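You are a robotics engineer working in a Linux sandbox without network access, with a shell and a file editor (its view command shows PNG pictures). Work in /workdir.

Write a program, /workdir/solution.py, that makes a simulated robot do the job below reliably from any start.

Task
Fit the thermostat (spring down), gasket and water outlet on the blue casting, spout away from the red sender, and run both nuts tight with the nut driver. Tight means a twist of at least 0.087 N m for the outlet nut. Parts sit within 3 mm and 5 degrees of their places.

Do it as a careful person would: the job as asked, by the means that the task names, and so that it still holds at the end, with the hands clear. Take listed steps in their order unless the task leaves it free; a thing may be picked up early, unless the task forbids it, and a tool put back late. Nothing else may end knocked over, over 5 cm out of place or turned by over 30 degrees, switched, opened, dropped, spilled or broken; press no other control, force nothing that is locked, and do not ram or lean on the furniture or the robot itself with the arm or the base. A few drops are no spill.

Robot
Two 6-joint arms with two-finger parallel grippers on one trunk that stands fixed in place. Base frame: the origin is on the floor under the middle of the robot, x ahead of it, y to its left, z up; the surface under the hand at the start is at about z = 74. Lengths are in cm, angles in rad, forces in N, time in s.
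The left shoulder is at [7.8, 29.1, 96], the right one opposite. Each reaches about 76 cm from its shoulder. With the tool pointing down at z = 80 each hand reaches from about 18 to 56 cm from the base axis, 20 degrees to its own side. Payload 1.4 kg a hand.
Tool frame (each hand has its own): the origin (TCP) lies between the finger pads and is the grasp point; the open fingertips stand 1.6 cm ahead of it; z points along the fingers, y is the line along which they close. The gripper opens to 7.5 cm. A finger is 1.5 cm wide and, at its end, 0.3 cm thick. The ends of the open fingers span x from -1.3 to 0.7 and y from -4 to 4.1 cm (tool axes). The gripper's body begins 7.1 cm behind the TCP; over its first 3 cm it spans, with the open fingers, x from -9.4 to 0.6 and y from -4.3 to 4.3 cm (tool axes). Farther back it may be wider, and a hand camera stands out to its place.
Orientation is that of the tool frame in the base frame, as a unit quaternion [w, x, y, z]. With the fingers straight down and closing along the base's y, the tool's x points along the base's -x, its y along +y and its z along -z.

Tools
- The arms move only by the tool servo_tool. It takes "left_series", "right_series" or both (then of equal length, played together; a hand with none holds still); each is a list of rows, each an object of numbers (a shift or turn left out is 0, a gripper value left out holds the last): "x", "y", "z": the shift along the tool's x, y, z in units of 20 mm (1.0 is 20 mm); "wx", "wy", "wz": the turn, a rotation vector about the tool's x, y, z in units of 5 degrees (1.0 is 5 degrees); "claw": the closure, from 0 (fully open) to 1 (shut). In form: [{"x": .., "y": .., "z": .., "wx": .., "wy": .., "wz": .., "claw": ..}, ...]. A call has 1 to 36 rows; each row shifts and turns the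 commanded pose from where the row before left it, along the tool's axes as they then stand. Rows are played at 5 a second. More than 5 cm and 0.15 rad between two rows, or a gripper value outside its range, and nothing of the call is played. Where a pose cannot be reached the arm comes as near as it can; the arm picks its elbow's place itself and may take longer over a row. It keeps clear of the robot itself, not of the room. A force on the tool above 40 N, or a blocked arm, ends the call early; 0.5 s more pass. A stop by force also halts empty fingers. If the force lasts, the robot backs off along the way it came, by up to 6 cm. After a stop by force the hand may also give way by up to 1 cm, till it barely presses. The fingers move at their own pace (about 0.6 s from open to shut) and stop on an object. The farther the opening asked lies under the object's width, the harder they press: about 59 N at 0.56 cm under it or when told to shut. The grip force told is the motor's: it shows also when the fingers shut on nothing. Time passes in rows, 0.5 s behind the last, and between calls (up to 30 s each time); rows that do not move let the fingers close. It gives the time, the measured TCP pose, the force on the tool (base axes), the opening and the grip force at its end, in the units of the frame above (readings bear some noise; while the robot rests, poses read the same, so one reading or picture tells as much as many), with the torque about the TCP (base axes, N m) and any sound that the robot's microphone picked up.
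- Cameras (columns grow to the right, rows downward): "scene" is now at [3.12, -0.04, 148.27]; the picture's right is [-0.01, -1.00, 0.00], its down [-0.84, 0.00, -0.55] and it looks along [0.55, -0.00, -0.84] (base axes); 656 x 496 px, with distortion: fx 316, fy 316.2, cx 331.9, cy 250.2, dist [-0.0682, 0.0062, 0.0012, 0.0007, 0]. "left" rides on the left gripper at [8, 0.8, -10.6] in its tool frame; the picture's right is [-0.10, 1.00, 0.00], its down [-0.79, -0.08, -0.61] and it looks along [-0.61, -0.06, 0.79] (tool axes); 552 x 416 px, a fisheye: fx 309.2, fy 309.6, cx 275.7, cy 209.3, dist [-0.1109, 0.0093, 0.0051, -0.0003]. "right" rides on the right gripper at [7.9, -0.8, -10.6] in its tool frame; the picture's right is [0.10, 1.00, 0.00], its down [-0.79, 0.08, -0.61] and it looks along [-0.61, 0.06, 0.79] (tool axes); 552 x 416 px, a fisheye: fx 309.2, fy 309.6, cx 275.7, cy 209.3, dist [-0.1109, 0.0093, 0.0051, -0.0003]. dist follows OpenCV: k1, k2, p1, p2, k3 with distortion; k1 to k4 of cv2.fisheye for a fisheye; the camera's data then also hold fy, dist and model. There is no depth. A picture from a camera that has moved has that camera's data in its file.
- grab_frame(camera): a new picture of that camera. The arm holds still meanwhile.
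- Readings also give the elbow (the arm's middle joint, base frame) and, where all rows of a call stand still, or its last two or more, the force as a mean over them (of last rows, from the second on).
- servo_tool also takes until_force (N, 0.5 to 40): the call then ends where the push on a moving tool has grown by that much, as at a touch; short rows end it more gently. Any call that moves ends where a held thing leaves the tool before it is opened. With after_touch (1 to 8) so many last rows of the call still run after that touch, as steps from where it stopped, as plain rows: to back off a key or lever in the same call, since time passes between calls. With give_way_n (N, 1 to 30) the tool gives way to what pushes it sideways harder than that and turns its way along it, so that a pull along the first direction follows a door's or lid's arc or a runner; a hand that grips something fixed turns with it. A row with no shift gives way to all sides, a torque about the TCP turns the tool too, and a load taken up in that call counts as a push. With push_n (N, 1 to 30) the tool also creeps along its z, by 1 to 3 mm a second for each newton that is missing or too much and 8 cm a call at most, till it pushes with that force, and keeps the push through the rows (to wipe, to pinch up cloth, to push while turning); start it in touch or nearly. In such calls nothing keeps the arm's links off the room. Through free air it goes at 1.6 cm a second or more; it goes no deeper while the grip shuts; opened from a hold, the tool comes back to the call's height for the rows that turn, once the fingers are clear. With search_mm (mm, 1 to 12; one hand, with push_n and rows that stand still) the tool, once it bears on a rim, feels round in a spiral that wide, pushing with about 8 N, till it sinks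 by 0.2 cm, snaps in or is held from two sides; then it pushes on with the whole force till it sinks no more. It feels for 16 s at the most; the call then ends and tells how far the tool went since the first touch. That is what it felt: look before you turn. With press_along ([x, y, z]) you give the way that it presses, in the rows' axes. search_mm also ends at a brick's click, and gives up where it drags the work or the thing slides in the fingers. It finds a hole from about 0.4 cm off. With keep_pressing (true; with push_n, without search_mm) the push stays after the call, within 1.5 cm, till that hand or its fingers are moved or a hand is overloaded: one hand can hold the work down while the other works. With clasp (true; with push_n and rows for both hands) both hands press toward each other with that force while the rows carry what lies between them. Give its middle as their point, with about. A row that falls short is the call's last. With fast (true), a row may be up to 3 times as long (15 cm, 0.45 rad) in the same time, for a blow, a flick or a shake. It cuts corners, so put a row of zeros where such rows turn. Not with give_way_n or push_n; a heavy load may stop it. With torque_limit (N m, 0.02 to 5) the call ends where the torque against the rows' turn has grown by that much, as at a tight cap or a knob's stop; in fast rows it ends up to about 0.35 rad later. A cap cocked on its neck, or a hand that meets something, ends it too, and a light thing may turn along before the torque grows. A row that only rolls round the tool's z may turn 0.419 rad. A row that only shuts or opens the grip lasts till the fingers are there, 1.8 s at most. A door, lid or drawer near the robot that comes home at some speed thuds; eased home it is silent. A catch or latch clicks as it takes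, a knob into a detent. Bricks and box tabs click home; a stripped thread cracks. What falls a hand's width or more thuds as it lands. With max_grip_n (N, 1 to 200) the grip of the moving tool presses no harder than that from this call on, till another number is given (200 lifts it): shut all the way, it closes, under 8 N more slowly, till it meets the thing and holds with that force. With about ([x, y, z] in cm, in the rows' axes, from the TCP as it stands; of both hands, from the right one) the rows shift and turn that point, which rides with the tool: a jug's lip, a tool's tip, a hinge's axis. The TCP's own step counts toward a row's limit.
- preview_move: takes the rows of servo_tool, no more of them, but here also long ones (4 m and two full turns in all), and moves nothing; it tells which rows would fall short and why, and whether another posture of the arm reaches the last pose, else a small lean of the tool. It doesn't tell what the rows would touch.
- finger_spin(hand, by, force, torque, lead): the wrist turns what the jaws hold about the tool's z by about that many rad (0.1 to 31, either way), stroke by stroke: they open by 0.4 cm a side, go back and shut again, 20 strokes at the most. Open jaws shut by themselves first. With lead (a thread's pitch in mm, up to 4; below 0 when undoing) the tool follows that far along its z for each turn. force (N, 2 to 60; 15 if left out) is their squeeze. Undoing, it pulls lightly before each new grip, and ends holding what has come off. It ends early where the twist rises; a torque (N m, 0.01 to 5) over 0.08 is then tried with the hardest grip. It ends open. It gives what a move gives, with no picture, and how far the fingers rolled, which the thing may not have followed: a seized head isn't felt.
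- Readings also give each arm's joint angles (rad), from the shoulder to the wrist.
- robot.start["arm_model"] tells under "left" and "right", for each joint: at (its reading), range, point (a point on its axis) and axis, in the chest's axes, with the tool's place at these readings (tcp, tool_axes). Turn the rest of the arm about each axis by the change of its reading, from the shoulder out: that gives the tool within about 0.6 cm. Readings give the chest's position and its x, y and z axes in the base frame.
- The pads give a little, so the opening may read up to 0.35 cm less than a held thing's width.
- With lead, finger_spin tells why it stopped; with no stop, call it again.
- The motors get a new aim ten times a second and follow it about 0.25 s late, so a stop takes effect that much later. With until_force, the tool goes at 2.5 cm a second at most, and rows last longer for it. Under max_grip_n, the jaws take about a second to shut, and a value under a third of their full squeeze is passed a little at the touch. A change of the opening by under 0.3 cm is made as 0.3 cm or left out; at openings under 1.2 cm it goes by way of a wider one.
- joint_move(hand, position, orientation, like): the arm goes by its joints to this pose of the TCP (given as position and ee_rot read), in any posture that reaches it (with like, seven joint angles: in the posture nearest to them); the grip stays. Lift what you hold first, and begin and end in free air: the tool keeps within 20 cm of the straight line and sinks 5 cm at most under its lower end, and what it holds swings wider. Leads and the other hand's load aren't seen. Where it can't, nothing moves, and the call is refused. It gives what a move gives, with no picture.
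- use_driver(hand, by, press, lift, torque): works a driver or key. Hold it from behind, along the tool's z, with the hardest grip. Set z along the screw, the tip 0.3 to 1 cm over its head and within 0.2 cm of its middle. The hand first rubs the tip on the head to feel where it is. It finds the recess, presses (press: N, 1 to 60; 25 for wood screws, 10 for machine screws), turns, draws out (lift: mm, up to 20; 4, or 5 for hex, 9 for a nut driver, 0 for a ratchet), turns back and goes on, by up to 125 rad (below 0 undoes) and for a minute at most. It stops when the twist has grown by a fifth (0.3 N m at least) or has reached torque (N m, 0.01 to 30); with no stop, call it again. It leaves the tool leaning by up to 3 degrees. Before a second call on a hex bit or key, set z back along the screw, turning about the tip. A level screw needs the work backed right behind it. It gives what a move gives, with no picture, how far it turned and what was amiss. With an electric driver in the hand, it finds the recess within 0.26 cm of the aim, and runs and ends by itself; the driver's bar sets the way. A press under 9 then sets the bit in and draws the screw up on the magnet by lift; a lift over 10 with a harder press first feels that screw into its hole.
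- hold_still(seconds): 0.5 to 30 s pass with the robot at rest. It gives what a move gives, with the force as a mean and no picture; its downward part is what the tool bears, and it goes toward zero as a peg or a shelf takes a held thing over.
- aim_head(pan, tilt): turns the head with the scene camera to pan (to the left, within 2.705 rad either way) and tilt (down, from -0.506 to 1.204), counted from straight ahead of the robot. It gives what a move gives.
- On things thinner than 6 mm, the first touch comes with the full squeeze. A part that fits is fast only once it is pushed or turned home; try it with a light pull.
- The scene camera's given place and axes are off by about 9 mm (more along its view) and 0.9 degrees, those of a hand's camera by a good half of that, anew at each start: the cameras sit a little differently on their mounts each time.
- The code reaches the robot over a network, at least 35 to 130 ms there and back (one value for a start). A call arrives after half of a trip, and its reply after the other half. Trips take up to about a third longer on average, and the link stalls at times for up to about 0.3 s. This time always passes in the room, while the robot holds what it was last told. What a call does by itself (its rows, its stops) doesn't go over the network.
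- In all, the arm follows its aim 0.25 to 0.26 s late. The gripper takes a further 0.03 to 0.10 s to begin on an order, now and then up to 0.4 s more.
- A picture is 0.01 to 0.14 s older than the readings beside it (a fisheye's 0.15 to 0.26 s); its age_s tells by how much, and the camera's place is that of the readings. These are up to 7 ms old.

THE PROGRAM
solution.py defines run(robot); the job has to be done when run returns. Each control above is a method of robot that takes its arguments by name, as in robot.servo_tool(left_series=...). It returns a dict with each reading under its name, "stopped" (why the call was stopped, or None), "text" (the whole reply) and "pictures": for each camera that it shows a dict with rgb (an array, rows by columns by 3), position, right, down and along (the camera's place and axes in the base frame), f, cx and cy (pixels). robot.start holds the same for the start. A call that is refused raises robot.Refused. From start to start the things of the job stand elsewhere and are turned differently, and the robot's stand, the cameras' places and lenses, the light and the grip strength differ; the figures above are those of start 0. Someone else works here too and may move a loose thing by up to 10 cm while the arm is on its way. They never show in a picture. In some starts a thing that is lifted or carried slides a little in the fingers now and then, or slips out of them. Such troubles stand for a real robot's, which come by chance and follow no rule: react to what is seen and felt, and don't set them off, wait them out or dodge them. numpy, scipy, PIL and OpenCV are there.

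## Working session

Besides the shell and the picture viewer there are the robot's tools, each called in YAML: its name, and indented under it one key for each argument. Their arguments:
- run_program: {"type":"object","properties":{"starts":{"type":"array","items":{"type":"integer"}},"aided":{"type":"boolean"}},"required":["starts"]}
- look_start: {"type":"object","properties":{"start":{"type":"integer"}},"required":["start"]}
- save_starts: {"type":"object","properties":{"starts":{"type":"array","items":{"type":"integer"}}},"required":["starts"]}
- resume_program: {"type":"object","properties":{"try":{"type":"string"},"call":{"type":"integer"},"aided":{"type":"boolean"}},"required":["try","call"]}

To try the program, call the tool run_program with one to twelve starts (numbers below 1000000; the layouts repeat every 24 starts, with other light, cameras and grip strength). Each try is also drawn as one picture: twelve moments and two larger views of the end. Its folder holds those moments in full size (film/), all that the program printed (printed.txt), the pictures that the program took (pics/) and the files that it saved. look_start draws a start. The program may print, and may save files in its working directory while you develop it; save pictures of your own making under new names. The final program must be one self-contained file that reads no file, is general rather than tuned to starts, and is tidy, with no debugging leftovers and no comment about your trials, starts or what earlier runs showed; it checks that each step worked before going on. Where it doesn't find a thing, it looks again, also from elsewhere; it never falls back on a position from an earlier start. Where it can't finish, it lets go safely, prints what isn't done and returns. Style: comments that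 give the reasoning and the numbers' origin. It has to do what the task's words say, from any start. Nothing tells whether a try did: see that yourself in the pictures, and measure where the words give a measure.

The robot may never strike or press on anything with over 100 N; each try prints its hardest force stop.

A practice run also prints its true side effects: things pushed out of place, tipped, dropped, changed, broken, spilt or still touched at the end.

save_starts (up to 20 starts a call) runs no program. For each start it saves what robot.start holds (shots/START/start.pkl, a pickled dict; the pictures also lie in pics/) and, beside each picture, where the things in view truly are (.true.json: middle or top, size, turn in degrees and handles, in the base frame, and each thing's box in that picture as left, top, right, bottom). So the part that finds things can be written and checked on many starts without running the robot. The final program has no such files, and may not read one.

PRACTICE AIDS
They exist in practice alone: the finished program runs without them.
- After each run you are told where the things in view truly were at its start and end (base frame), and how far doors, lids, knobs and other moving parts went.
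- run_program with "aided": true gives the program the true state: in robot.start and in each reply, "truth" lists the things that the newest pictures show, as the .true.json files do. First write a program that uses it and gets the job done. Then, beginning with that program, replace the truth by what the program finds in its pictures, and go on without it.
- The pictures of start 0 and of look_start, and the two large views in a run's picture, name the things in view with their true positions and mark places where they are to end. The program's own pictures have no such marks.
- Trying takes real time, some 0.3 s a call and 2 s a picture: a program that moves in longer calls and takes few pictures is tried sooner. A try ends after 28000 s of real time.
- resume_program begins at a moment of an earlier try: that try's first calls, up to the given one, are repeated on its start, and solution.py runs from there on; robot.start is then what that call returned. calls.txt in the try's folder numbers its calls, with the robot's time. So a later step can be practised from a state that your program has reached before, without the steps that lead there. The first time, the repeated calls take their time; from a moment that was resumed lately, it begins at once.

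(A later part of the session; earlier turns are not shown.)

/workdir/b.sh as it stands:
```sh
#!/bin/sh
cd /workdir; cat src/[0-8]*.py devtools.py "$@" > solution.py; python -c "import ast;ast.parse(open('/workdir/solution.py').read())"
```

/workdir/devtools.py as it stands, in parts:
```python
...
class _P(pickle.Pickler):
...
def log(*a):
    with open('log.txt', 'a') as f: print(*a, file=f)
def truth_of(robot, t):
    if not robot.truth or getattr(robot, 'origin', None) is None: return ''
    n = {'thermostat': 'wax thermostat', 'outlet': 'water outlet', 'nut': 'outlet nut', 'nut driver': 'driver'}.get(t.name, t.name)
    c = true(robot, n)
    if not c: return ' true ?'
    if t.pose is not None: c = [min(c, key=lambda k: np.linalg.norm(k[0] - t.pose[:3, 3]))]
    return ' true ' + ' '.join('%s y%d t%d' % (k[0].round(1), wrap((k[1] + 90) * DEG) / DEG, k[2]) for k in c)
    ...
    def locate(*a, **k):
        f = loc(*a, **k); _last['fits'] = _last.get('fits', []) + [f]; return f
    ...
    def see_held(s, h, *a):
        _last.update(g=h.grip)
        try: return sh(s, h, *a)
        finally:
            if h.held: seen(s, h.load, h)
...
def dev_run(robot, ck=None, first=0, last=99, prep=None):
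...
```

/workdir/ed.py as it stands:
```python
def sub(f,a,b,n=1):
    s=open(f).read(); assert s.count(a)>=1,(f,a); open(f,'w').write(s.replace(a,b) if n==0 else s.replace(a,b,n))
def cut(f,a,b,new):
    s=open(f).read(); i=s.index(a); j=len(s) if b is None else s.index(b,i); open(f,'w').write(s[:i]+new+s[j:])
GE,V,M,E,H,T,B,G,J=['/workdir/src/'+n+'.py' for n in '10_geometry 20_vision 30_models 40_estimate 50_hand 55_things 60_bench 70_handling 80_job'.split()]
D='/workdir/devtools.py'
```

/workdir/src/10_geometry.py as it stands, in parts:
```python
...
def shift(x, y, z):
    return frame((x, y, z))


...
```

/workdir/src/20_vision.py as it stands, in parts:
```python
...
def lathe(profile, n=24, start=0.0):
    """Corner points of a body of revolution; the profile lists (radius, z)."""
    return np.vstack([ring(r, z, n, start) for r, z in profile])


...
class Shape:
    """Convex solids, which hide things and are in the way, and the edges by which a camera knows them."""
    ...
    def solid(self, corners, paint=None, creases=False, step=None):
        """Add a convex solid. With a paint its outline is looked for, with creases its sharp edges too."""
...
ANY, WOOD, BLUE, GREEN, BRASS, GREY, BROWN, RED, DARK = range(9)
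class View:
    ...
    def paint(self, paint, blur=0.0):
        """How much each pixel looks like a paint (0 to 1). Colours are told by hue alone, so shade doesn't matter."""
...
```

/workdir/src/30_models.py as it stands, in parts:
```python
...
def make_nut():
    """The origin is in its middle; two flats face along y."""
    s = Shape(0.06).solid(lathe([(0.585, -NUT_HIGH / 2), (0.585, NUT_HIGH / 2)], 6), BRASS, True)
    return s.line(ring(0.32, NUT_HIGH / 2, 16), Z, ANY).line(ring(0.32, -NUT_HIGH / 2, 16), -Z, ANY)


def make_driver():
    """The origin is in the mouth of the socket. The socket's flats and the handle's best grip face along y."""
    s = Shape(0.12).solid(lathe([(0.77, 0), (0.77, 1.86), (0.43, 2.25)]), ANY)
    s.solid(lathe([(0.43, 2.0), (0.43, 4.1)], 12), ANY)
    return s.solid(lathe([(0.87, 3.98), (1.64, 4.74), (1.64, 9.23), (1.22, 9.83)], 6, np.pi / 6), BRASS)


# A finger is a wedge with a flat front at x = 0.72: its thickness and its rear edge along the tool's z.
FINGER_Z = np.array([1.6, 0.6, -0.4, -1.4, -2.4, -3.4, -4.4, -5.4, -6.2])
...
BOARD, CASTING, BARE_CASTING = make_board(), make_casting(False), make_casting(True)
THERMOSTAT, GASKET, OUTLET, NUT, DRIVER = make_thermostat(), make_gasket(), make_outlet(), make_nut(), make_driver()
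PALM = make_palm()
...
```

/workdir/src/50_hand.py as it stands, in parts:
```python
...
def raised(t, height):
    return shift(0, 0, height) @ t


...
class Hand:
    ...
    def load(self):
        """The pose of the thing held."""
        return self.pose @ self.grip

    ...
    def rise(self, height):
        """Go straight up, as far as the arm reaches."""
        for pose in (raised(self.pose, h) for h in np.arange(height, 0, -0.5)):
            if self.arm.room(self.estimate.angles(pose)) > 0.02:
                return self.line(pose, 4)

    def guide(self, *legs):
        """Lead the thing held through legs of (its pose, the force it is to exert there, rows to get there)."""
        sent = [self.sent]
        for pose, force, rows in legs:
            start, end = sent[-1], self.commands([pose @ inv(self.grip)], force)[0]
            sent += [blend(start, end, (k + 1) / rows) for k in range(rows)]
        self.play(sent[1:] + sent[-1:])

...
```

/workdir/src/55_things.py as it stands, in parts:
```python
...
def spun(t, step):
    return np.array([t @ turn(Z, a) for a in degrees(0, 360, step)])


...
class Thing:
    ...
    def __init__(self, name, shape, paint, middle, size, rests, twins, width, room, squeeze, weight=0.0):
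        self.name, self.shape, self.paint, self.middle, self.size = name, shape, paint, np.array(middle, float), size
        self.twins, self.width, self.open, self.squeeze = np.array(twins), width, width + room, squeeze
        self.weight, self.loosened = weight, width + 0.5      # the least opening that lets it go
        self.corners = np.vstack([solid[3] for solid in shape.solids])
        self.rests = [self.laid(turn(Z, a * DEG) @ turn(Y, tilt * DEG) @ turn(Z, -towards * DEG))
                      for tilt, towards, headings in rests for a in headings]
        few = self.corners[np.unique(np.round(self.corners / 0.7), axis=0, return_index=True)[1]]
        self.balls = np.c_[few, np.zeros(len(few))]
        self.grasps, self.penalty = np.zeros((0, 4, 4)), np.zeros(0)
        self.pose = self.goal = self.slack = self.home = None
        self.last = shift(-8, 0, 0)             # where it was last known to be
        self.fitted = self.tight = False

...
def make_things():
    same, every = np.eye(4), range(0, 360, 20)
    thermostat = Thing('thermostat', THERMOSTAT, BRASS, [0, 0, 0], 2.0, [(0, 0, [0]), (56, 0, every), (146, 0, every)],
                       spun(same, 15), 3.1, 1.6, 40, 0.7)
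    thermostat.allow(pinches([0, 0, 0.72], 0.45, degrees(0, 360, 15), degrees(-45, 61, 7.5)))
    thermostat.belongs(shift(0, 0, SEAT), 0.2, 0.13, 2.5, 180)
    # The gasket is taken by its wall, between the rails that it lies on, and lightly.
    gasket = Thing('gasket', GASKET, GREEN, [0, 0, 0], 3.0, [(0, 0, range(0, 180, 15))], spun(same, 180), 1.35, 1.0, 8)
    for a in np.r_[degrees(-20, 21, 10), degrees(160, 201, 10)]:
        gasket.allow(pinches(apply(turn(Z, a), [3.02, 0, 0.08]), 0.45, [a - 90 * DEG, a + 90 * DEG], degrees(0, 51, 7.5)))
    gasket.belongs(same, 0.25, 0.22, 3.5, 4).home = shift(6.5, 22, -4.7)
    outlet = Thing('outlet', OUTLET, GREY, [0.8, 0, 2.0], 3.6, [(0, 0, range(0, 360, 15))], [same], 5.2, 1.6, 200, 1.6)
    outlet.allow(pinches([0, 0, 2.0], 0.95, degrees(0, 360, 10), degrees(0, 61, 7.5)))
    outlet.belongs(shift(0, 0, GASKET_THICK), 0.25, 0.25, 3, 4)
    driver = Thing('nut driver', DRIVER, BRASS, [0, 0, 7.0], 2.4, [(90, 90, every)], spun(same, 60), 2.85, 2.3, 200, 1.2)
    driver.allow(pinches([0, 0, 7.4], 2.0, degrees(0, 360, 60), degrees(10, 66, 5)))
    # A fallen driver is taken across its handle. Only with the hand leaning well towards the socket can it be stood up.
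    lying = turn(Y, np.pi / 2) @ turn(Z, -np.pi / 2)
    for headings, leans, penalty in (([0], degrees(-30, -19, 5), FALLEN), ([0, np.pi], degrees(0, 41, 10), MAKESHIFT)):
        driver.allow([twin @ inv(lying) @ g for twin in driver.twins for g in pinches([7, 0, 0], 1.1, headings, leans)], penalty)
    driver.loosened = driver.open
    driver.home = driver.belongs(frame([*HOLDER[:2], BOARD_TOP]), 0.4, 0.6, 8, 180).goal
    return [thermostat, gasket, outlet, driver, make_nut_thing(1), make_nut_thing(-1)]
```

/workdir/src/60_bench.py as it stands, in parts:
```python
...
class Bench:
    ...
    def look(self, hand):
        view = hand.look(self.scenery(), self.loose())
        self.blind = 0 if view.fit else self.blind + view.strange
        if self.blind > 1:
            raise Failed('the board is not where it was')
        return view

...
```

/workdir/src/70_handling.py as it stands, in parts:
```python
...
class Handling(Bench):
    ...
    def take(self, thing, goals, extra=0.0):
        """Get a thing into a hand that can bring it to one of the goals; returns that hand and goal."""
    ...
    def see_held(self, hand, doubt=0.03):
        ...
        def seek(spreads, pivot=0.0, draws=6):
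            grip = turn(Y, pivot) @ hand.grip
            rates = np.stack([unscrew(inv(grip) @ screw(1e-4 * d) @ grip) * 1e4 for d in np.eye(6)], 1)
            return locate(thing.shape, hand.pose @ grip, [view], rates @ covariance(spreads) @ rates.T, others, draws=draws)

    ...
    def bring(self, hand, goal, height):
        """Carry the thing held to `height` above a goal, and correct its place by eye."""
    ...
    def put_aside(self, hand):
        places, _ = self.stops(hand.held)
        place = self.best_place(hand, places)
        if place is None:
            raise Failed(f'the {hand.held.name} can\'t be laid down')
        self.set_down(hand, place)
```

View /workdir/v/m.png

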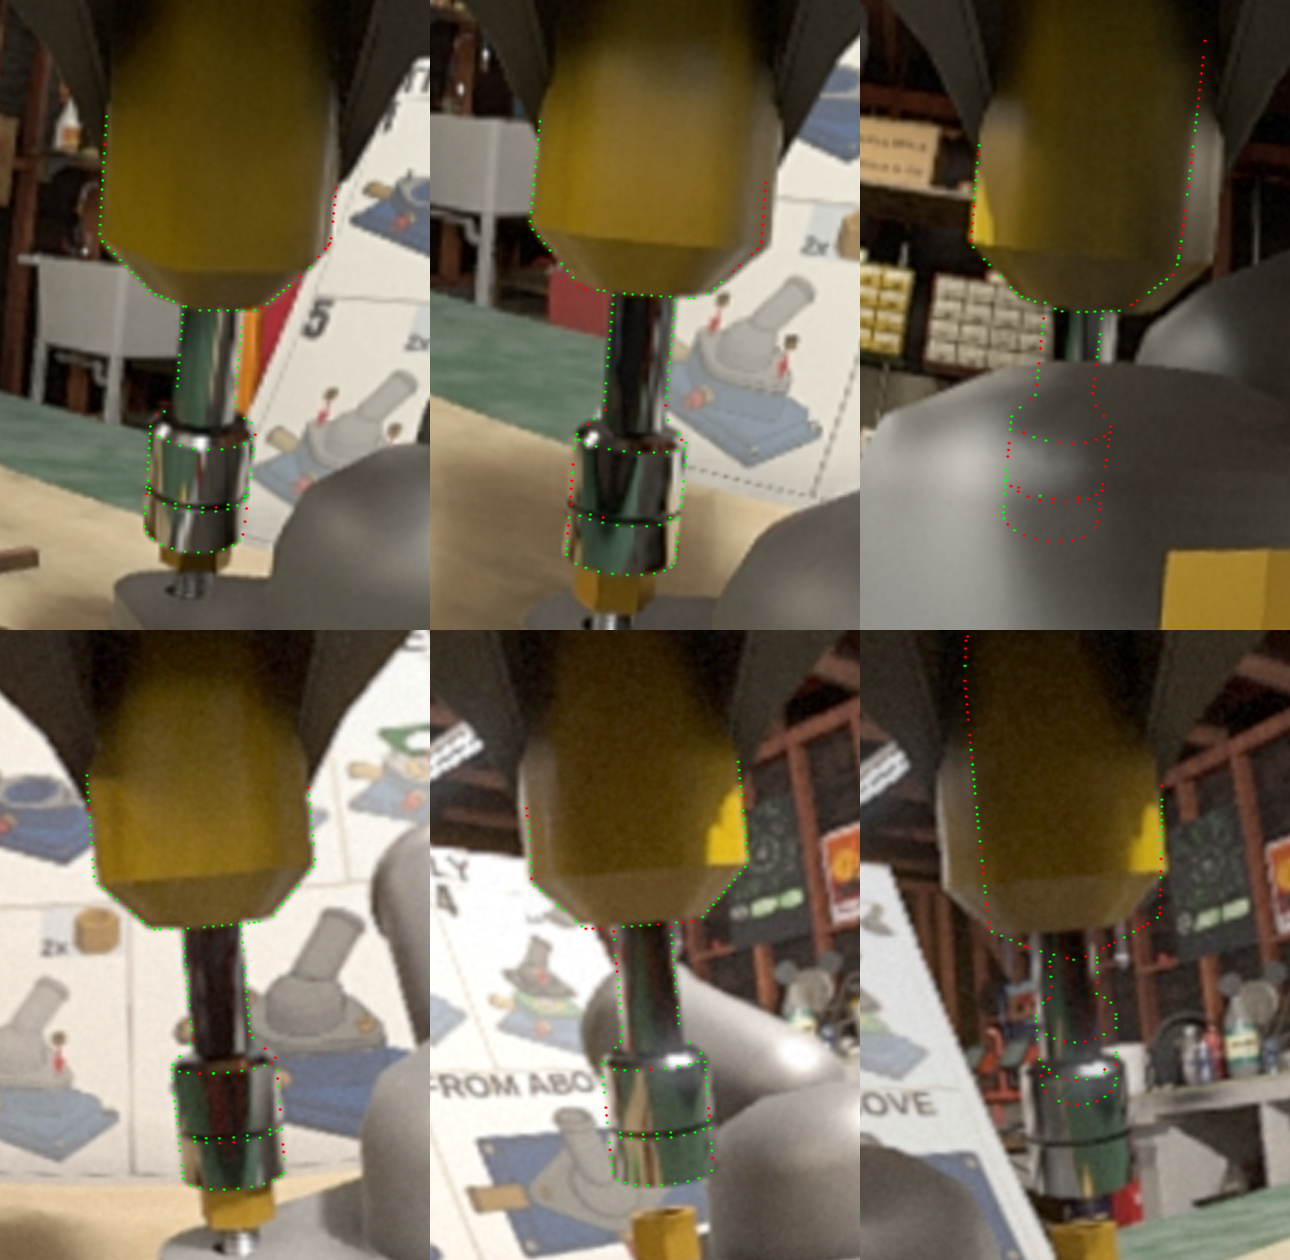

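```bash
cd /workdir; cat > e1.py <<'E'
from ed import *
cut(M,'def make_driver():','# A finger is a wedge','''def make_driver(paint):
    """The origin is in the mouth of the socket. The socket's flats and the handle's best grip face along y."""
    s = Shape(0.12).solid(lathe([(0.77, 0), (0.77, 0.77)]), ANY, True)      # up to its dark groove
    s.solid(lathe([(0.77, 0.85), (0.77, 1.86)]), ANY, True).solid(lathe([(0.76, 1.86), (0.43, 2.25)]), ANY)
    s.solid(lathe([(0.43, 2.0), (0.43, 4.1)], 12), ANY)
    return s.solid(lathe([(0.87, 3.98), (1.64, 4.74), (1.64, 9.23), (1.22, 9.83)], 6, np.pi / 6), paint)


''')
sub(M,'make_nut(), make_driver()','make_nut(), make_driver(BRASS)')
sub(T,'''        self.weight, self.loosened = weight, width + 0.5      # the least opening that lets it go
''','''        self.weight, self.loosened = weight, width + 0.5      # the least opening that lets it go
        self.in_hand = shape
''')
sub(T,'''    driver.loosened = driver.open
''','''    # From close by, the handle's glossy rim mirrors the room rather than showing its paint.
    driver.loosened, driver.in_hand = driver.open, make_driver(ANY)
''')
sub(G,'return locate(thing.shape, hand.pose @ grip','return locate(thing.in_hand, hand.pose @ grip')
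E
python e1.py
cat > x.py <<'E'


def run(robot):
    job = dev_run(robot, first=1, last=1)
    S = (8, 15, 25, 59)[int(os.getcwd().split('start')[-1]) % 4] if 'start' in os.getcwd() else (8, 15, 25, 59)[int(abs(job.robot.start['left_position'][0]) * 100) % 4]
    g = job.gasket; g.squeeze = S; print('squeeze', S)
    for off in (0.35, -0.35):
        try:
            hand, goal = job.take(g, spun(shift(0, 0, 0.55), 180)[:, None]); print('opening', hand.opening, hand.reply[hand.side + '_grip_force'])
            goal = shift(off, 0, 0) @ goal
            job.bring(hand, goal, 1.4); grip = hand.grip
            for z in np.arange(1.55, 0.4, -0.15):
                hand.guide((raised(goal, z - .55), 0 * Z, 2)); job.look(hand)
                log('PRESS %d z %.2f read %.2f open %.2f' % (S, z, hand.load[2, 3], hand.opening), hand.force, truth_of(job.robot, g))
            hand.rise(2); job.see_held(hand)
        except Failed as e:
            print('failed', str(e)[:60]); return
    job.put_aside(hand)
E
./b.sh x.py
```

```text
(no output)
```

run_program:
  starts: [0,1,2,3,9,18,19,21]
  aided: true

```text
start 0: the program ran to its end; ended at 87 s after 44 calls; force stops 0; side effects: none; picture: runs/032_start0/film.png
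truly, at the start (base frame, cm): brass wax thermostat middle [42.0, 14.5, 75.8], turned -160.0 degrees; outlet gasket middle [61.0, 34.0, 76.4], turned -90.0 degrees; water outlet middle [61.4, -8.0, 79.2], turned -90.0 degrees; outlet nut middle [42.5, -4.1, 74.4], turned -63.0 degrees; outlet nut middle [46.8, -15.0, 75.9], turned 66.0 degrees; water jacket casting middle [53.7, 13.0, 79.0], turned -90.0 degrees; thermostat parts board middle [59.5, 12.0, 76.2], turned -90.0 degrees; stubby nut driver middle [51.0, -17.0, 80.4], turned -90.0 degrees
truly, at the end (base frame, cm): brass wax thermostat middle [42.0, 14.5, 75.8], turned -160.0 degrees; outlet gasket middle [53.5, 11.9, 81.1], turned -77.0 degrees; water outlet middle [61.4, -8.0, 79.2], turned -90.0 degrees; outlet nut middle [42.5, -4.1, 74.4], turned -63.0 degrees; outlet nut middle [46.8, -15.0, 75.9], turned 66.0 degrees; water jacket casting middle [53.7, 13.0, 79.0], turned -90.0 degrees; thermostat parts board middle [59.5, 12.0, 76.2], turned -90.0 degrees; stubby nut driver middle [51.0, -17.0, 80.4], turned -90.0 degrees; thermostat leaflet middle [86.0, 12.0, 87.3], turned -90.0 degrees
DONE
squeeze 8
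opening 1.25 7.3
failed the left arm was stopped: stopped in row 3 (left hand): the

start 1: the program ran to its end; ended at 98 s after 46 calls; force stops 0; side effects: none; picture: runs/032_start1/film.png
truly, at the start (base frame, cm): brass wax thermostat middle [35.1, -0.3, 75.9], turned -2.0 degrees; outlet gasket middle [56.0, 24.0, 76.4], turned -90.0 degrees; water outlet middle [62.8, 5.7, 79.2], turned -14.0 degrees; outlet nut middle [37.5, -21.1, 74.4], turned -41.0 degrees; outlet nut middle [40.3, -24.9, 75.9], turned -156.0 degrees; stubby nut driver middle [46.0, -27.0, 80.4], turned -90.0 degrees; water jacket casting middle [48.7, 3.0, 79.0], turned -90.0 degrees; thermostat parts board middle [54.5, 2.0, 76.2], turned -90.0 degrees
truly, at the end (base frame, cm): brass wax thermostat middle [35.1, -0.3, 75.9], turned -2.0 degrees; outlet gasket middle [48.9, 1.9, 81.9], turned -84.0 degrees; water outlet middle [62.8, 5.7, 79.2], turned -14.0 degrees; outlet nut middle [37.5, -21.1, 74.4], turned -41.0 degrees; outlet nut middle [40.3, -24.9, 75.9], turned -156.0 degrees; water jacket casting middle [48.7, 3.0, 79.0], turned -90.0 degrees; thermostat parts board middle [54.5, 2.0, 76.2], turned -90.0 degrees; stubby nut driver middle [46.0, -27.0, 80.4], turned -90.0 degrees; thermostat leaflet middle [81.0, 2.0, 87.3], turned -90.0 degrees
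DONE
squeeze 15
opening 1.29 15.2
failed the left arm was stopped: stopped in row 3 (left hand): the

start 2: the program ran to its end; ended at 94 s after 46 calls; force stops 0; side effects: none; picture: runs/032_start2/film.png
truly, at the start (base frame, cm): brass wax thermostat middle [35.2, -0.1, 75.8], turned 169.0 degrees; outlet gasket middle [56.0, 24.0, 76.4], turned -90.0 degrees; water outlet middle [59.9, -16.4, 79.2], turned -99.0 degrees; outlet nut middle [37.6, 5.0, 74.4], turned 54.0 degrees; outlet nut middle [40.8, -15.0, 75.9], turned 28.0 degrees; stubby nut driver middle [46.0, -27.0, 80.4], turned -90.0 degrees; water jacket casting middle [48.7, 3.0, 79.0], turned -90.0 degrees; thermostat parts board middle [54.5, 2.0, 76.2], turned -90.0 degrees
truly, at the end (base frame, cm): brass wax thermostat middle [35.2, -0.1, 75.8], turned 169.0 degrees; outlet gasket middle [49.4, 1.0, 82.0], turned -109.0 degrees; water outlet middle [59.9, -16.4, 79.2], turned -99.0 degrees; outlet nut middle [37.6, 5.0, 74.4], turned 54.0 degrees; outlet nut middle [40.8, -15.0, 75.9], turned 28.0 degrees; water jacket casting middle [48.7, 3.0, 79.0], turned -90.0 degrees; thermostat parts board middle [54.5, 2.0, 76.2], turned -90.0 degrees; stubby nut driver middle [46.0, -27.0, 80.4], turned -90.0 degrees; thermostat leaflet middle [81.0, 2.0, 87.3], turned -90.0 degrees
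DONE
squeeze 25
opening 1.16 22.5
failed the left arm was stopped: stopped in row 3 (left hand): the

start 3: the program ran to its end; ended at 123 s after 73 calls; force stops 0; side effects: th gasket is still touched; picture: runs/032_start3/film.png
truly, at the start (base frame, cm): brass wax thermostat middle [38.2, 24.3, 75.8], turned 94.0 degrees; outlet gasket middle [56.0, 24.0, 76.4], turned -90.0 degrees; water outlet middle [56.6, -20.7, 79.2], turned 71.0 degrees; outlet nut middle [37.7, 8.0, 74.4], turned -149.0 degrees; outlet nut middle [38.2, 5.3, 74.4], turned -157.0 degrees; water jacket casting middle [48.7, 3.0, 79.0], turned -90.0 degrees; stubby nut driver middle [46.0, -27.0, 80.4], turned -90.0 degrees; thermostat parts board middle [54.5, 2.0, 76.2], turned -90.0 degrees
truly, at the end (base frame, cm): brass wax thermostat middle [38.2, 24.3, 75.8], turned 94.0 degrees; outlet gasket middle [46.8, 1.4, 85.3], turned -85.0 degrees; water outlet middle [56.6, -20.7, 79.2], turned 71.0 degrees; outlet nut middle [37.7, 8.0, 74.4], turned -149.0 degrees; outlet nut middle [38.2, 5.3, 74.4], turned -157.0 degrees; water jacket casting middle [48.7, 3.0, 79.0], turned -90.0 degrees; thermostat parts board middle [54.5, 2.0, 76.2], turned -90.0 degrees; stubby nut driver middle [46.0, -27.0, 80.4], turned -90.0 degrees; thermostat leaflet middle [81.0, 2.0, 87.3], turned -90.0 degrees
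DONE
squeeze 59
opening 1.14 54.1
opening 1.14 54.0
failed the gasket is not in the hand

start 9: the program ran to its end; ended at 77 s after 32 calls; force stops 0; side effects: none; picture: runs/032_start9/film.png
truly, at the start (base frame, cm): brass wax thermostat middle [38.1, 8.2, 75.8], turned -93.0 degrees; outlet gasket middle [56.0, 24.0, 76.4], turned -90.0 degrees; water outlet middle [57.7, -15.4, 79.2], turned 66.0 degrees; outlet nut middle [39.0, -16.4, 74.5], turned 95.0 degrees; outlet nut middle [35.6, -11.1, 74.4], turned -144.0 degrees; stubby nut driver middle [46.0, -27.0, 80.4], turned -90.0 degrees; water jacket casting middle [48.7, 3.0, 79.0], turned -90.0 degrees; thermostat parts board middle [54.5, 2.0, 76.2], turned -90.0 degrees
truly, at the end (base frame, cm): brass wax thermostat middle [38.1, 8.2, 75.8], turned -93.0 degrees; outlet gasket middle [52.3, 19.7, 76.1], turned 57.0 degrees; water outlet middle [57.7, -15.4, 79.2], turned 66.0 degrees; outlet nut middle [39.0, -16.4, 74.5], turned 95.0 degrees; outlet nut middle [35.6, -11.1, 74.4], turned -144.0 degrees; water jacket casting middle [48.7, 3.0, 79.0], turned -90.0 degrees; thermostat parts board middle [54.5, 2.0, 76.2], turned -90.0 degrees; stubby nut driver middle [46.0, -27.0, 80.4], turned -90.0 degrees; thermostat leaflet middle [81.0, 2.0, 87.3], turned -90.0 degrees
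DONE
squeeze 15
opening 1.16 16.9
failed the left arm was stopped: stopped in row 9 (left hand): the

start 18: the program ran to its end; ended at 95 s after 48 calls; force stops 0; side effects: none; picture: runs/032_start18/film.png
truly, at the start (base frame, cm): brass wax thermostat middle [35.9, -10.9, 75.9], turned -135.0 degrees; outlet gasket middle [56.0, 24.0, 76.4], turned -90.0 degrees; water outlet middle [61.8, -0.4, 79.2], turned -72.0 degrees; outlet nut middle [44.0, -17.4, 75.9], turned 82.0 degrees; outlet nut middle [42.7, -21.2, 75.9], turned 94.0 degrees; stubby nut driver middle [46.0, -27.0, 80.4], turned -90.0 degrees
truly, at the end (base frame, cm): brass wax thermostat middle [35.9, -10.9, 75.9], turned -135.0 degrees; outlet gasket middle [48.8, 1.9, 81.9], turned -81.0 degrees; water outlet middle [61.8, -0.4, 79.2], turned -72.0 degrees; outlet nut middle [44.0, -17.4, 75.9], turned 82.0 degrees; outlet nut middle [42.7, -21.2, 75.9], turned 94.0 degrees; water jacket casting middle [48.7, 3.0, 79.0], turned -90.0 degrees; thermostat parts board middle [54.5, 2.0, 76.2], turned -90.0 degrees; stubby nut driver middle [46.0, -27.0, 80.4], turned -90.0 degrees; thermostat leaflet middle [81.0, 2.0, 87.3], turned -90.0 degrees
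DONE
squeeze 25
opening 1.14 22.5
failed the left arm was stopped: stopped in row 2 (left hand): the

start 19: the program ran to its end; ended at 127 s after 74 calls; force stops 0; side effects: none; picture: runs/032_start19/film.png
truly, at the start (base frame, cm): brass wax thermostat middle [35.1, 11.0, 75.8], turned 113.0 degrees; outlet gasket middle [56.0, 29.0, 76.4], turned -90.0 degrees; water outlet middle [56.5, -15.7, 79.2], turned 40.0 degrees; outlet nut middle [38.4, 22.6, 74.4], turned -70.0 degrees; outlet nut middle [46.2, -16.5, 75.9], turned -25.0 degrees; stubby nut driver middle [46.0, -22.0, 80.4], turned -90.0 degrees; water jacket casting middle [48.7, 8.0, 79.0], turned -90.0 degrees; thermostat parts board middle [54.5, 7.0, 76.2], turned -90.0 degrees
truly, at the end (base frame, cm): brass wax thermostat middle [35.1, 11.0, 75.8], turned 113.0 degrees; outlet gasket middle [47.9, 6.4, 81.6], turned -105.0 degrees; water outlet middle [56.5, -15.7, 79.2], turned 40.0 degrees; outlet nut middle [46.2, -16.5, 75.9], turned -25.0 degrees; water jacket casting middle [48.7, 8.0, 79.0], turned -90.0 degrees; thermostat parts board middle [54.5, 7.0, 76.2], turned -90.0 degrees; stubby nut driver middle [46.0, -22.0, 80.4], turned -90.0 degrees; thermostat leaflet middle [81.0, 7.0, 87.3], turned -90.0 degrees
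DONE
squeeze 59
opening 1.21 60.4
opening 1.18 60.1
failed the left arm was stopped: stopped in row 3 (left hand): the

start 21: the program ran to its end; ended at 93 s after 46 calls; force stops 0; side effects: none; picture: runs/032_start21/film.png
truly, at the start (base frame, cm): brass wax thermostat middle [35.1, 2.9, 75.8], turned 165.0 degrees; outlet gasket middle [56.0, 24.0, 76.4], turned -90.0 degrees; water outlet middle [61.1, -14.3, 79.2], turned -105.0 degrees; outlet nut middle [36.0, 10.2, 74.4], turned -161.0 degrees; outlet nut middle [39.0, 12.8, 74.5], turned 90.0 degrees; water jacket casting middle [48.7, 3.0, 79.0], turned -90.0 degrees; stubby nut driver middle [46.0, -27.0, 80.4], turned -90.0 degrees; thermostat parts board middle [54.5, 2.0, 76.2], turned -90.0 degrees
truly, at the end (base frame, cm): brass wax thermostat middle [35.1, 2.9, 75.8], turned 165.0 degrees; outlet gasket middle [48.0, 1.5, 81.6], turned -105.0 degrees; water outlet middle [61.1, -14.3, 79.2], turned -105.0 degrees; outlet nut middle [36.0, 10.2, 74.4], turned -161.0 degrees; outlet nut middle [39.0, 12.8, 74.5], turned 90.0 degrees; water jacket casting middle [48.7, 3.0, 79.0], turned -90.0 degrees; thermostat parts board middle [54.5, 2.0, 76.2], turned -90.0 degrees; stubby nut driver middle [46.0, -27.0, 80.4], turned -90.0 degrees; thermostat leaflet middle [81.0, 2.0, 87.3], turned -90.0 degrees
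DONE
squeeze 15
opening 1.19 17.9
failed the left arm was stopped: stopped in row 3 (left hand): the
```

```bash
cd /workdir; for s in 0 1 21 2 18 3 19 9; do echo "== $s"; grep "PRESS\|STOPPED\|held" runs/032_start$s/log.txt | grep -v TEXT | sed 's/  */ /g' | cut -c1-125 | tail -n +3 | head -20; done
```

```text
== 0
[34] held [ 0.25 -0.09 2.13] y-0 t0.1 m 0.79 0.81 dg [-0. -0. -0.] F [ 0.1 -0.3 1.9] true [ 0.3 -0.2 2.1] y0 t1
PRESS 8 z 1.55 read 1.69 open 1.25 [-1.1 0.1 1.7] true [ 0.2 -0.2 1.7] y0 t1
PRESS 8 z 1.40 read 1.63 open 1.25 [ 0.8 -0.6 3.1] true [ 0.3 -0.2 1.6] y0 t1
PRESS 8 z 1.25 read 1.58 open 1.25 [-1.4 -0.2 3.3] true [ 0.4 -0.2 1.6] y0 t0
[43] STOPPED stopped in row 3 (left hand): the held thing left the tool; the commanded pose is now the measured one
 FAIL the left arm was stopped: stopped in row 3 (left hand): the held thing left the tool; the commanded pose is now the mea
== 1
[34] held [0.32 0.12 1.95] y0 t0.3 m 0.76 0.79 dg [-0. -0. 0.01] F [ 1.7 -1.1 0.8] true [0.4 0. 1.9] y0 t1
PRESS 15 z 1.55 read 1.66 open 1.25 [ 3.3 -1.8 2.2] true [0.3 0. 1.6] y0 t0
PRESS 15 z 1.40 read 1.63 open 1.25 [ 4.3 -2.4 4. ] true [0.4 0. 1.6] y0 t0
PRESS 15 z 1.25 read 1.62 open 1.25 [-0.9 0.1 4.3] true [0.4 0. 1.6] y0 t0
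PRESS 15 z 1.10 read 1.55 open 1.25 [-1.1 0.5 6.5] true [0.4 0. 1.7] y0 t3
[45] STOPPED stopped in row 3 (left hand): the held thing left the tool; the commanded pose is now the measured one
 FAIL the left arm was stopped: stopped in row 3 (left hand): the held thing left the tool; the commanded pose is now the mea
== 21
[34] held [ 0.3 -0.01 2.18] y0 t0.3 m 0.90 0.90 dg [-0.01 0. 0.01] F [ 1.2 -1.9 1.4] true [ 0.3 -0.1 2.1] y0 t1
PRESS 15 z 1.55 read 1.67 open 1.19 [ 1.9 -0.7 1.9] true [ 0.5 -0.2 1.6] y0 t0
PRESS 15 z 1.40 read 1.64 open 1.19 [ 3.8 -1.6 4.3] true [ 0.5 -0.2 1.6] y0 t1
PRESS 15 z 1.25 read 1.63 open 1.19 [-0.6 -0.1 4.6] true [ 0.5 -0.2 1.6] y0 t1
PRESS 15 z 1.10 read 1.62 open 1.19 [ 1.5 -1.1 5.1] true [ 0.5 -0.2 1.6] y0 t2
[45] STOPPED stopped in row 3 (left hand): the held thing left the tool; the commanded pose is now the measured one
 FAIL the left arm was stopped: stopped in row 3 (left hand): the held thing left the tool; the commanded pose is now the mea
== 2
[34] held [0.33 0.06 2.05] y0 t0.1 m 0.78 0.78 dg [-0.01 0. 0.01] F [-4.2 2. 0.9] true [0.4 0. 2. ] y0 t0
PRESS 25 z 1.55 read 1.69 open 1.16 [ 3.2 -0.9 4. ] true [ 0.5 -0.2 1.6] y0 t0
PRESS 25 z 1.40 read 1.68 open 1.16 [ 4.1 -1.7 4.7] true [ 0.5 -0.2 1.6] y0 t0
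PRESS 25 z 1.25 read 1.60 open 1.16 [ 4.5 -2.9 4.8] true [ 0.5 -0.2 1.7] y0 t3
PRESS 25 z 1.10 read 1.52 open 1.16 [ 0.9 -0.4 7.1] true [ 0.5 -0.2 1.7] y0 t5
[45] STOPPED stopped in row 3 (left hand): the held thing left the tool; the commanded pose is now the measured one
 FAIL the left arm was stopped: stopped in row 3 (left hand): the held thing left the tool; the commanded pose is now the mea
== 18
[34] held [ 0.16 -0.09 1.93] y0 t0.4 m 0.84 0.85 dg [-0.01 -0. 0.01] F [ 1.4 -0.7 1.7] true [ 0.2 -0.2 1.9] y0 t0
PRESS 25 z 1.55 read 1.69 open 1.14 [-3.6 2.3 1.7] true [ 0.3 -0.2 1.6] y0 t0
PRESS 25 z 1.40 read 1.66 open 1.14 [ 3. -1.4 3.2] true [ 0.3 -0.2 1.6] y0 t0
PRESS 25 z 1.25 read 1.65 open 1.14 [-2.9 1.1 3.6] true [ 0.3 -0.2 1.6] y0 t0
PRESS 25 z 1.10 read 1.54 open 1.14 [ 0.3 -1.3 5.6] true [ 0.3 -0.2 1.7] y0 t3
PRESS 25 z 0.95 read 1.30 open 1.12 [0. 0.4 4.3] true [ 0.3 -0.2 1.7] y0 t10
[47] STOPPED stopped in row 2 (left hand): the held thing left the tool; the commanded pose is now the measured one
 FAIL the left arm was stopped: stopped in row 2 (left hand): the held thing left the tool; the commanded pose is now the mea
== 3
[31] held [ 0.23 -0.02 2.13] y0 t0.3 m 0.83 0.84 dg [-0.01 0.01 0.01] F [ 0. -1. 2.] true [ 0.3 -0.1 2.1] y0 t1
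PRESS 59 z 1.55 read 1.71 open 1.14 [-4.2 3. 0.5] true [ 0.3 -0.2 1.7] y0 t0
PRESS 59 z 1.40 read 1.69 open 1.14 [ 6. -2.6 4.7] true [ 0.3 -0.2 1.7] y0 t0
PRESS 59 z 1.25 read 1.68 open 1.14 [ 5.8 -2.5 6.8] true [ 0.3 -0.2 1.6] y0 t0
PRESS 59 z 1.10 read 1.67 open 1.14 [ 6.4 -1.9 8.7] true [ 0.3 -0.2 1.6] y0 t1
PRESS 59 z 0.95 read 1.66 open 1.14 [ 4.7 -2.3 9.5] true [ 0.3 -0.2 1.6] y0 t1
PRESS 59 z 0.80 read 1.66 open 1.14 [ 4.1 -0.7 12.6] true [ 0.3 -0.2 1.6] y0 t1
PRESS 59 z 0.65 read 1.65 open 1.14 [ 3.6 -0.1 14. ] true [ 0.3 -0.2 1.6] y0 t1
PRESS 59 z 0.50 read 1.63 open 1.14 [ 2.1 0.9 14.9] true [ 0.4 -0.2 1.6] y0 t2
[51] held [ 0.09 -0.09 3.04] y0 t0.9 m 0.81 0.82 dg [-0. 0.02 0.04] F [ 1.1 -1.2 -2.6] true [ 0.2 -0.2 3. ] y0 t1
[53] held [-0.42 -0.03 2.14] y-0 t0.6 m 0.82 0.83 dg [-0.01 0. 0.01] F [ 1.5 -0.5 1.5] true [-0.3 -0.1 2.1] y0 t1
PRESS 59 z 1.55 read 1.72 open 1.14 [ 6. -3.9 3.9] true [-0.5 -0.2 1.7] y0 t1
PRESS 59 z 1.40 read 1.69 open 1.14 [ 2. -1.3 4.1] true [-0.5 -0.2 1.6] y0 t0
PRESS 59 z 1.25 read 1.68 open 1.14 [-5.9 3.2 3.9] true [-0.5 -0.2 1.6] y0 t0
PRESS 59 z 1.10 read 1.66 open 1.14 [ 3.2 -2.4 9.2] true [-0.5 -0.2 1.6] y0 t0
PRESS 59 z 0.95 read 1.65 open 1.14 [ 3.1 -1.1 11.6] true [-0.5 -0.2 1.6] y0 t0
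PRESS 59 z 0.80 read 1.62 open 1.10 [ 1.4 -0.6 12.1] true [-0.5 -0.2 1.6] y0 t1
PRESS 59 z 0.65 read 0.59 open 0.04 [ 0.5 -0.9 1.1] true [-2.5 -0.5 2.7] y4 t64
PRESS 59 z 0.50 read 0.47 open 0.04 [ 3.3 -1.1 -0.5] true [-2.4 -0.6 2.6] y4 t64
== 19
[34] held [0.29 0.11 1.98] y-0 t0.3 m 0.88 0.88 dg [-0.01 0.01 0.01] F [-2.3 1.4 0.9] true [0.3 0. 1.9] y0 t0
PRESS 59 z 1.55 read 1.70 open 1.18 [ 6. -3.2 6.1] true [ 0.6 -0.1 1.6] y0 t0
PRESS 59 z 1.40 read 1.69 open 1.18 [ 5.4 -0.9 5.9] true [ 0.6 -0.1 1.6] y0 t0
PRESS 59 z 1.25 read 1.68 open 1.18 [ 4.9 -0.9 8.4] true [ 0.6 -0.1 1.6] y0 t1
PRESS 59 z 1.10 read 1.67 open 1.18 [-4.8 4. 8.5] true [ 0.6 -0.1 1.6] y0 t1
PRESS 59 z 0.95 read 1.68 open 1.18 [ 1.9 -0.1 12.7] true [ 0.6 -0.1 1.6] y0 t1
PRESS 59 z 0.80 read 1.67 open 1.18 [-6.4 3.8 12.5] true [ 0.6 -0.1 1.6] y0 t1
PRESS 59 z 0.65 read 1.66 open 1.18 [ 2. 1.4 16. ] true [ 0.7 -0.2 1.6] y0 t1
PRESS 59 z 0.50 read 1.63 open 1.18 [-2.1 2. 17.8] true [ 0.7 -0.2 1.7] y0 t2
[54] held [ 0.53 -0.03 3.05] y0 t1.6 m 0.86 0.87 dg [0.01 0. 0.07] F [-0.3 0. -2.4] true [ 0.6 -0.2 3. ] y0 t2
[56] held [-0.32 -0.08 2.05] y-0 t0.6 m 0.86 0.86 dg [-0.01 -0. 0.01] F [0.5 0.3 2.1] true [-0.3 -0.2 2. ] y0 t1
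PRESS 59 z 1.55 read 1.72 open 1.18 [-4.2 0.9 4.3] true [-0.3 -0.2 1.7] y0 t0
PRESS 59 z 1.40 read 1.68 open 1.18 [ 1.2 -1.6 6.7] true [-0.3 -0.2 1.6] y0 t0
PRESS 59 z 1.25 read 1.67 open 1.18 [ 3. -3.1 8.9] true [-0.3 -0.2 1.6] y0 t0
PRESS 59 z 1.10 read 1.65 open 1.18 [-5.8 1.5 8. ] true [-0.3 -0.2 1.6] y0 t0
PRESS 59 z 0.95 read 1.53 open 1.21 [ 1. -0.9 10.8] true [-0.3 -0.2 1.6] y0 t3
PRESS 59 z 0.80 read 1.52 open 1.21 [-6.4 2.4 10.8] true [-0.3 -0.2 1.6] y0 t3
PRESS 59 z 0.65 read 1.52 open 1.21 [-3. 0.7 13.2] true [-0.3 -0.3 1.6] y0 t3
[73] STOPPED stopped in row 3 (left hand): the held thing left the tool; the commanded pose is now the measured one
 FAIL the left arm was stopped: stopped in row 3 (left hand): the held thing left the tool; the commanded pose is now the mea
== 9
 FAIL the left arm was stopped: stopped in row 9 (left hand): the held thing left the tool; the commanded pose is now the mea
```

```bash
cd /workdir; for d in runs/030_* runs/031_*; do awk '/^== 1/{p=1} /^== 2/{p=0} p' $d/log.txt | grep -A3 "rubbed" | grep "held\|check" | sed 's/  */ /g; s/ m [0-9. ]*dg.*F \[[^]]*\]//' | cut -c1-100 | tail -2 | tr '\n' ' '; echo; done; grep -n "spout\|def sweep" -A12 src/20_vision.py | head -40
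```

```text
[70] held [-0.18 0.12 0.4 ] y0 t0.9 true [-0.1 0. 0.4] y0 t1 [74] check gasket [-0.14 0.09 0.11] y1 t0.5 m 0.96 true [-0.1 0. 0.1] y0 t0 
[68] held [-0.08 0. 0.4 ] y0 t0.6 true [ 0. -0.1 0.4] y0 t1 [72] check gasket [-0.05 0.02 0.04] y0 t0.7 m 0.95 true [ 0. -0.1 0.1] y0 t0 
[68] held [-0.11 -0.03 0.38] y0 t0.6 true [-0.1 -0.1 0.4] y0 t1 [72] check gasket [-0.05 0.01 0.06] y1 t0.8 m 0.97 true [ 0. -0.1 0.1] y0 t0 
[69] held [-0.11 0.05 0.28] y0 t0.6 true [-0.1 0. 0.3] y0 t1 [73] check gasket [-0.08 0.04 0.1 ] y0 t0.6 m 0.96 true [-0.1 0. 0.1] y0 t0 
[68] held [-0.15 0.08 0.18] y-0 t1.0 true [-0.1 0. 0.2] y0 t1 [72] check gasket [-0.05 0.02 0.04] y0 t0.2 m 0.97 true [0. 0. 0.1] y0 t0 
[86] held [-0.11 0.08 0.41] y0 t0.6 true [-0.1 0. 0.4] y0 t1 [90] check gasket [-0.11 0.08 0.11] y-0 t0.7 m 0.94 true [-0.1 0. 0.1] y0 t0 
[68] held [-0.11 0.05 0.38] y0 t0.6 true [-0.1 -0.1 0.3] y0 t1 [72] check gasket [-0.1 0.04 0.14] y0 t0.5 m 0.97 true [-0.1 -0.1 0.1] y0 t0 
[67] held [-0.09 0.02 0.46] y0 t1.2 true [ 0. -0.1 0.4] y0 t2 [71] check gasket [-0.02 -0.02 0.01] y-0 t0.6 m 0.96 true [ 0. -0.1 0.1] y0 t0 
[68] held [-0.11 0.12 0.31] y0 t0.6 true [-0.1 0. 0.3] y0 t1 [72] check gasket [-0.05 0.04 0.06] y-0 t0.9 m 0.98 true [0. 0. 0.1] y0 t0 

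[82] held [0.02 0.02 0.52] y-0 t0.3 true [0. 0. 0.5] y0 t1 [86] check gasket [-0.01 -0.01 0.03] y-0 t0.4 m 0.98 true [0. 0. 0.1] y0 t0 
[68] held [-0.13 0.05 0.35] y0 t0.7 true [-0.1 0. 0.3] y0 t1 [72] check gasket [-0.03 -0. 0.05] y0 t0.4 m 0.95 true [ 0. -0.1 0.1] y0 t0 


[70] held [-0.13 0.19 0.25] y1 t0.7 true [0. 0.1 0.3] y0 t1 [74] check gasket [-0.05 0.09 0.04] y0 t0.5 m 0.99 true [0. 0.1 0.1] y0 t0 
[83] held [-0.13 0.04 0.35] y1 t0.4 true [-0.1 -0.1 0.3] y0 t1 [87] check gasket [-0.11 0.06 0.07] y1 t0.8 m 0.94 true [-0.1 -0.1 0.1] y0 t0 
[92] held [-0.11 0.04 0.29] y1 t0.5 true [-0.1 0. 0.3] y0 t1 [96] check gasket [-0.09 0.07 0.09] y0 t0.8 m 0.97 true [-0.1 0. 0.1] y0 t0 
[65] held [-0. 0.06 0.49] y-0 t1.6 true [0.1 0. 0.5] y0 t3 
[86] held [-0.03 0.11 0.56] y-0 t0.6 true [0. 0.1 0.6] y0 t1 [90] check gasket [-0.01 0.01 0.04] y0 t0.3 m 0.96 true [0. 0. 0.1] y0 t0 
[113] held [-0.03 0.13 0.36] y1 t0.4 true [0. 0.1 0.3] y0 t1 [117] check gasket [-0.03 0.08 0.04] y0 t0.5 m 0.96 true [0. 0.1 0.1] y0 t0 
[68] held [-0.1 0.09 0.49] y-0 t0.2 true [-0.1 0. 0.5] y0 t0 [72] check gasket [-0.06 0.03 0.05] y-0 t0.4 m 0.97 true [-0.1 0. 0.1] y0 t0 
[67] held [-0.01 0.08 0.44] y0 t0.2 true [0. 0. 0.4] y0 t0 [71] check gasket [0. 0.04 0.05] y-0 t0.6 m 0.96 true [0. 0. 0.1] y0 t0 
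[70] held [-0.14 0.1 0.37] y0 t0.2 true [-0.1 0. 0.4] y0 t0 [74] check gasket [-0.11 0.1 0.07] y0 t0.9 m 0.96 true [-0.1 0. 0.1] y0 t0 
[72] held [-0.02 0.1 0.52] y0 t0.5 true [0. 0. 0.5] y0 t1 [76] check gasket [-0.02 0.06 0.07] y0 t0.5 m 0.95 true [0. 0. 0.1] y0 t0 
405:def sweep(shape, guess, view, paint, reach):
406-    """Slide a guess over the table to where its outline best encloses the paint; returns a score and the pose."""
407-    e = shape.outline(apply(inv(guess), view.eye))
408-    e = e[e[:, 16] == paint]
409-    e = e[::len(e) // 120 + 1]
410-    e = e[~shape.hides(e[:, :3], apply(inv(guess), view.eye), e[:, 17])]
411-    if not len(e):
412-        return 0.0, guess
413-    uv, normal = view.normals(e, guess)
414-    rate = np.stack([view.pixels(apply(guess, e[:, :3]) + 0.1 * d) - uv for d in (X, Y)]) * 10
415-    steps = np.linspace(-reach, reach, 15)
416-    shifts = np.stack(np.meshgrid(steps, steps), -1).reshape(-1, 2)
417-    blur = float(np.clip(round(abs(rate).mean() * reach / 5), 1, 6))
```

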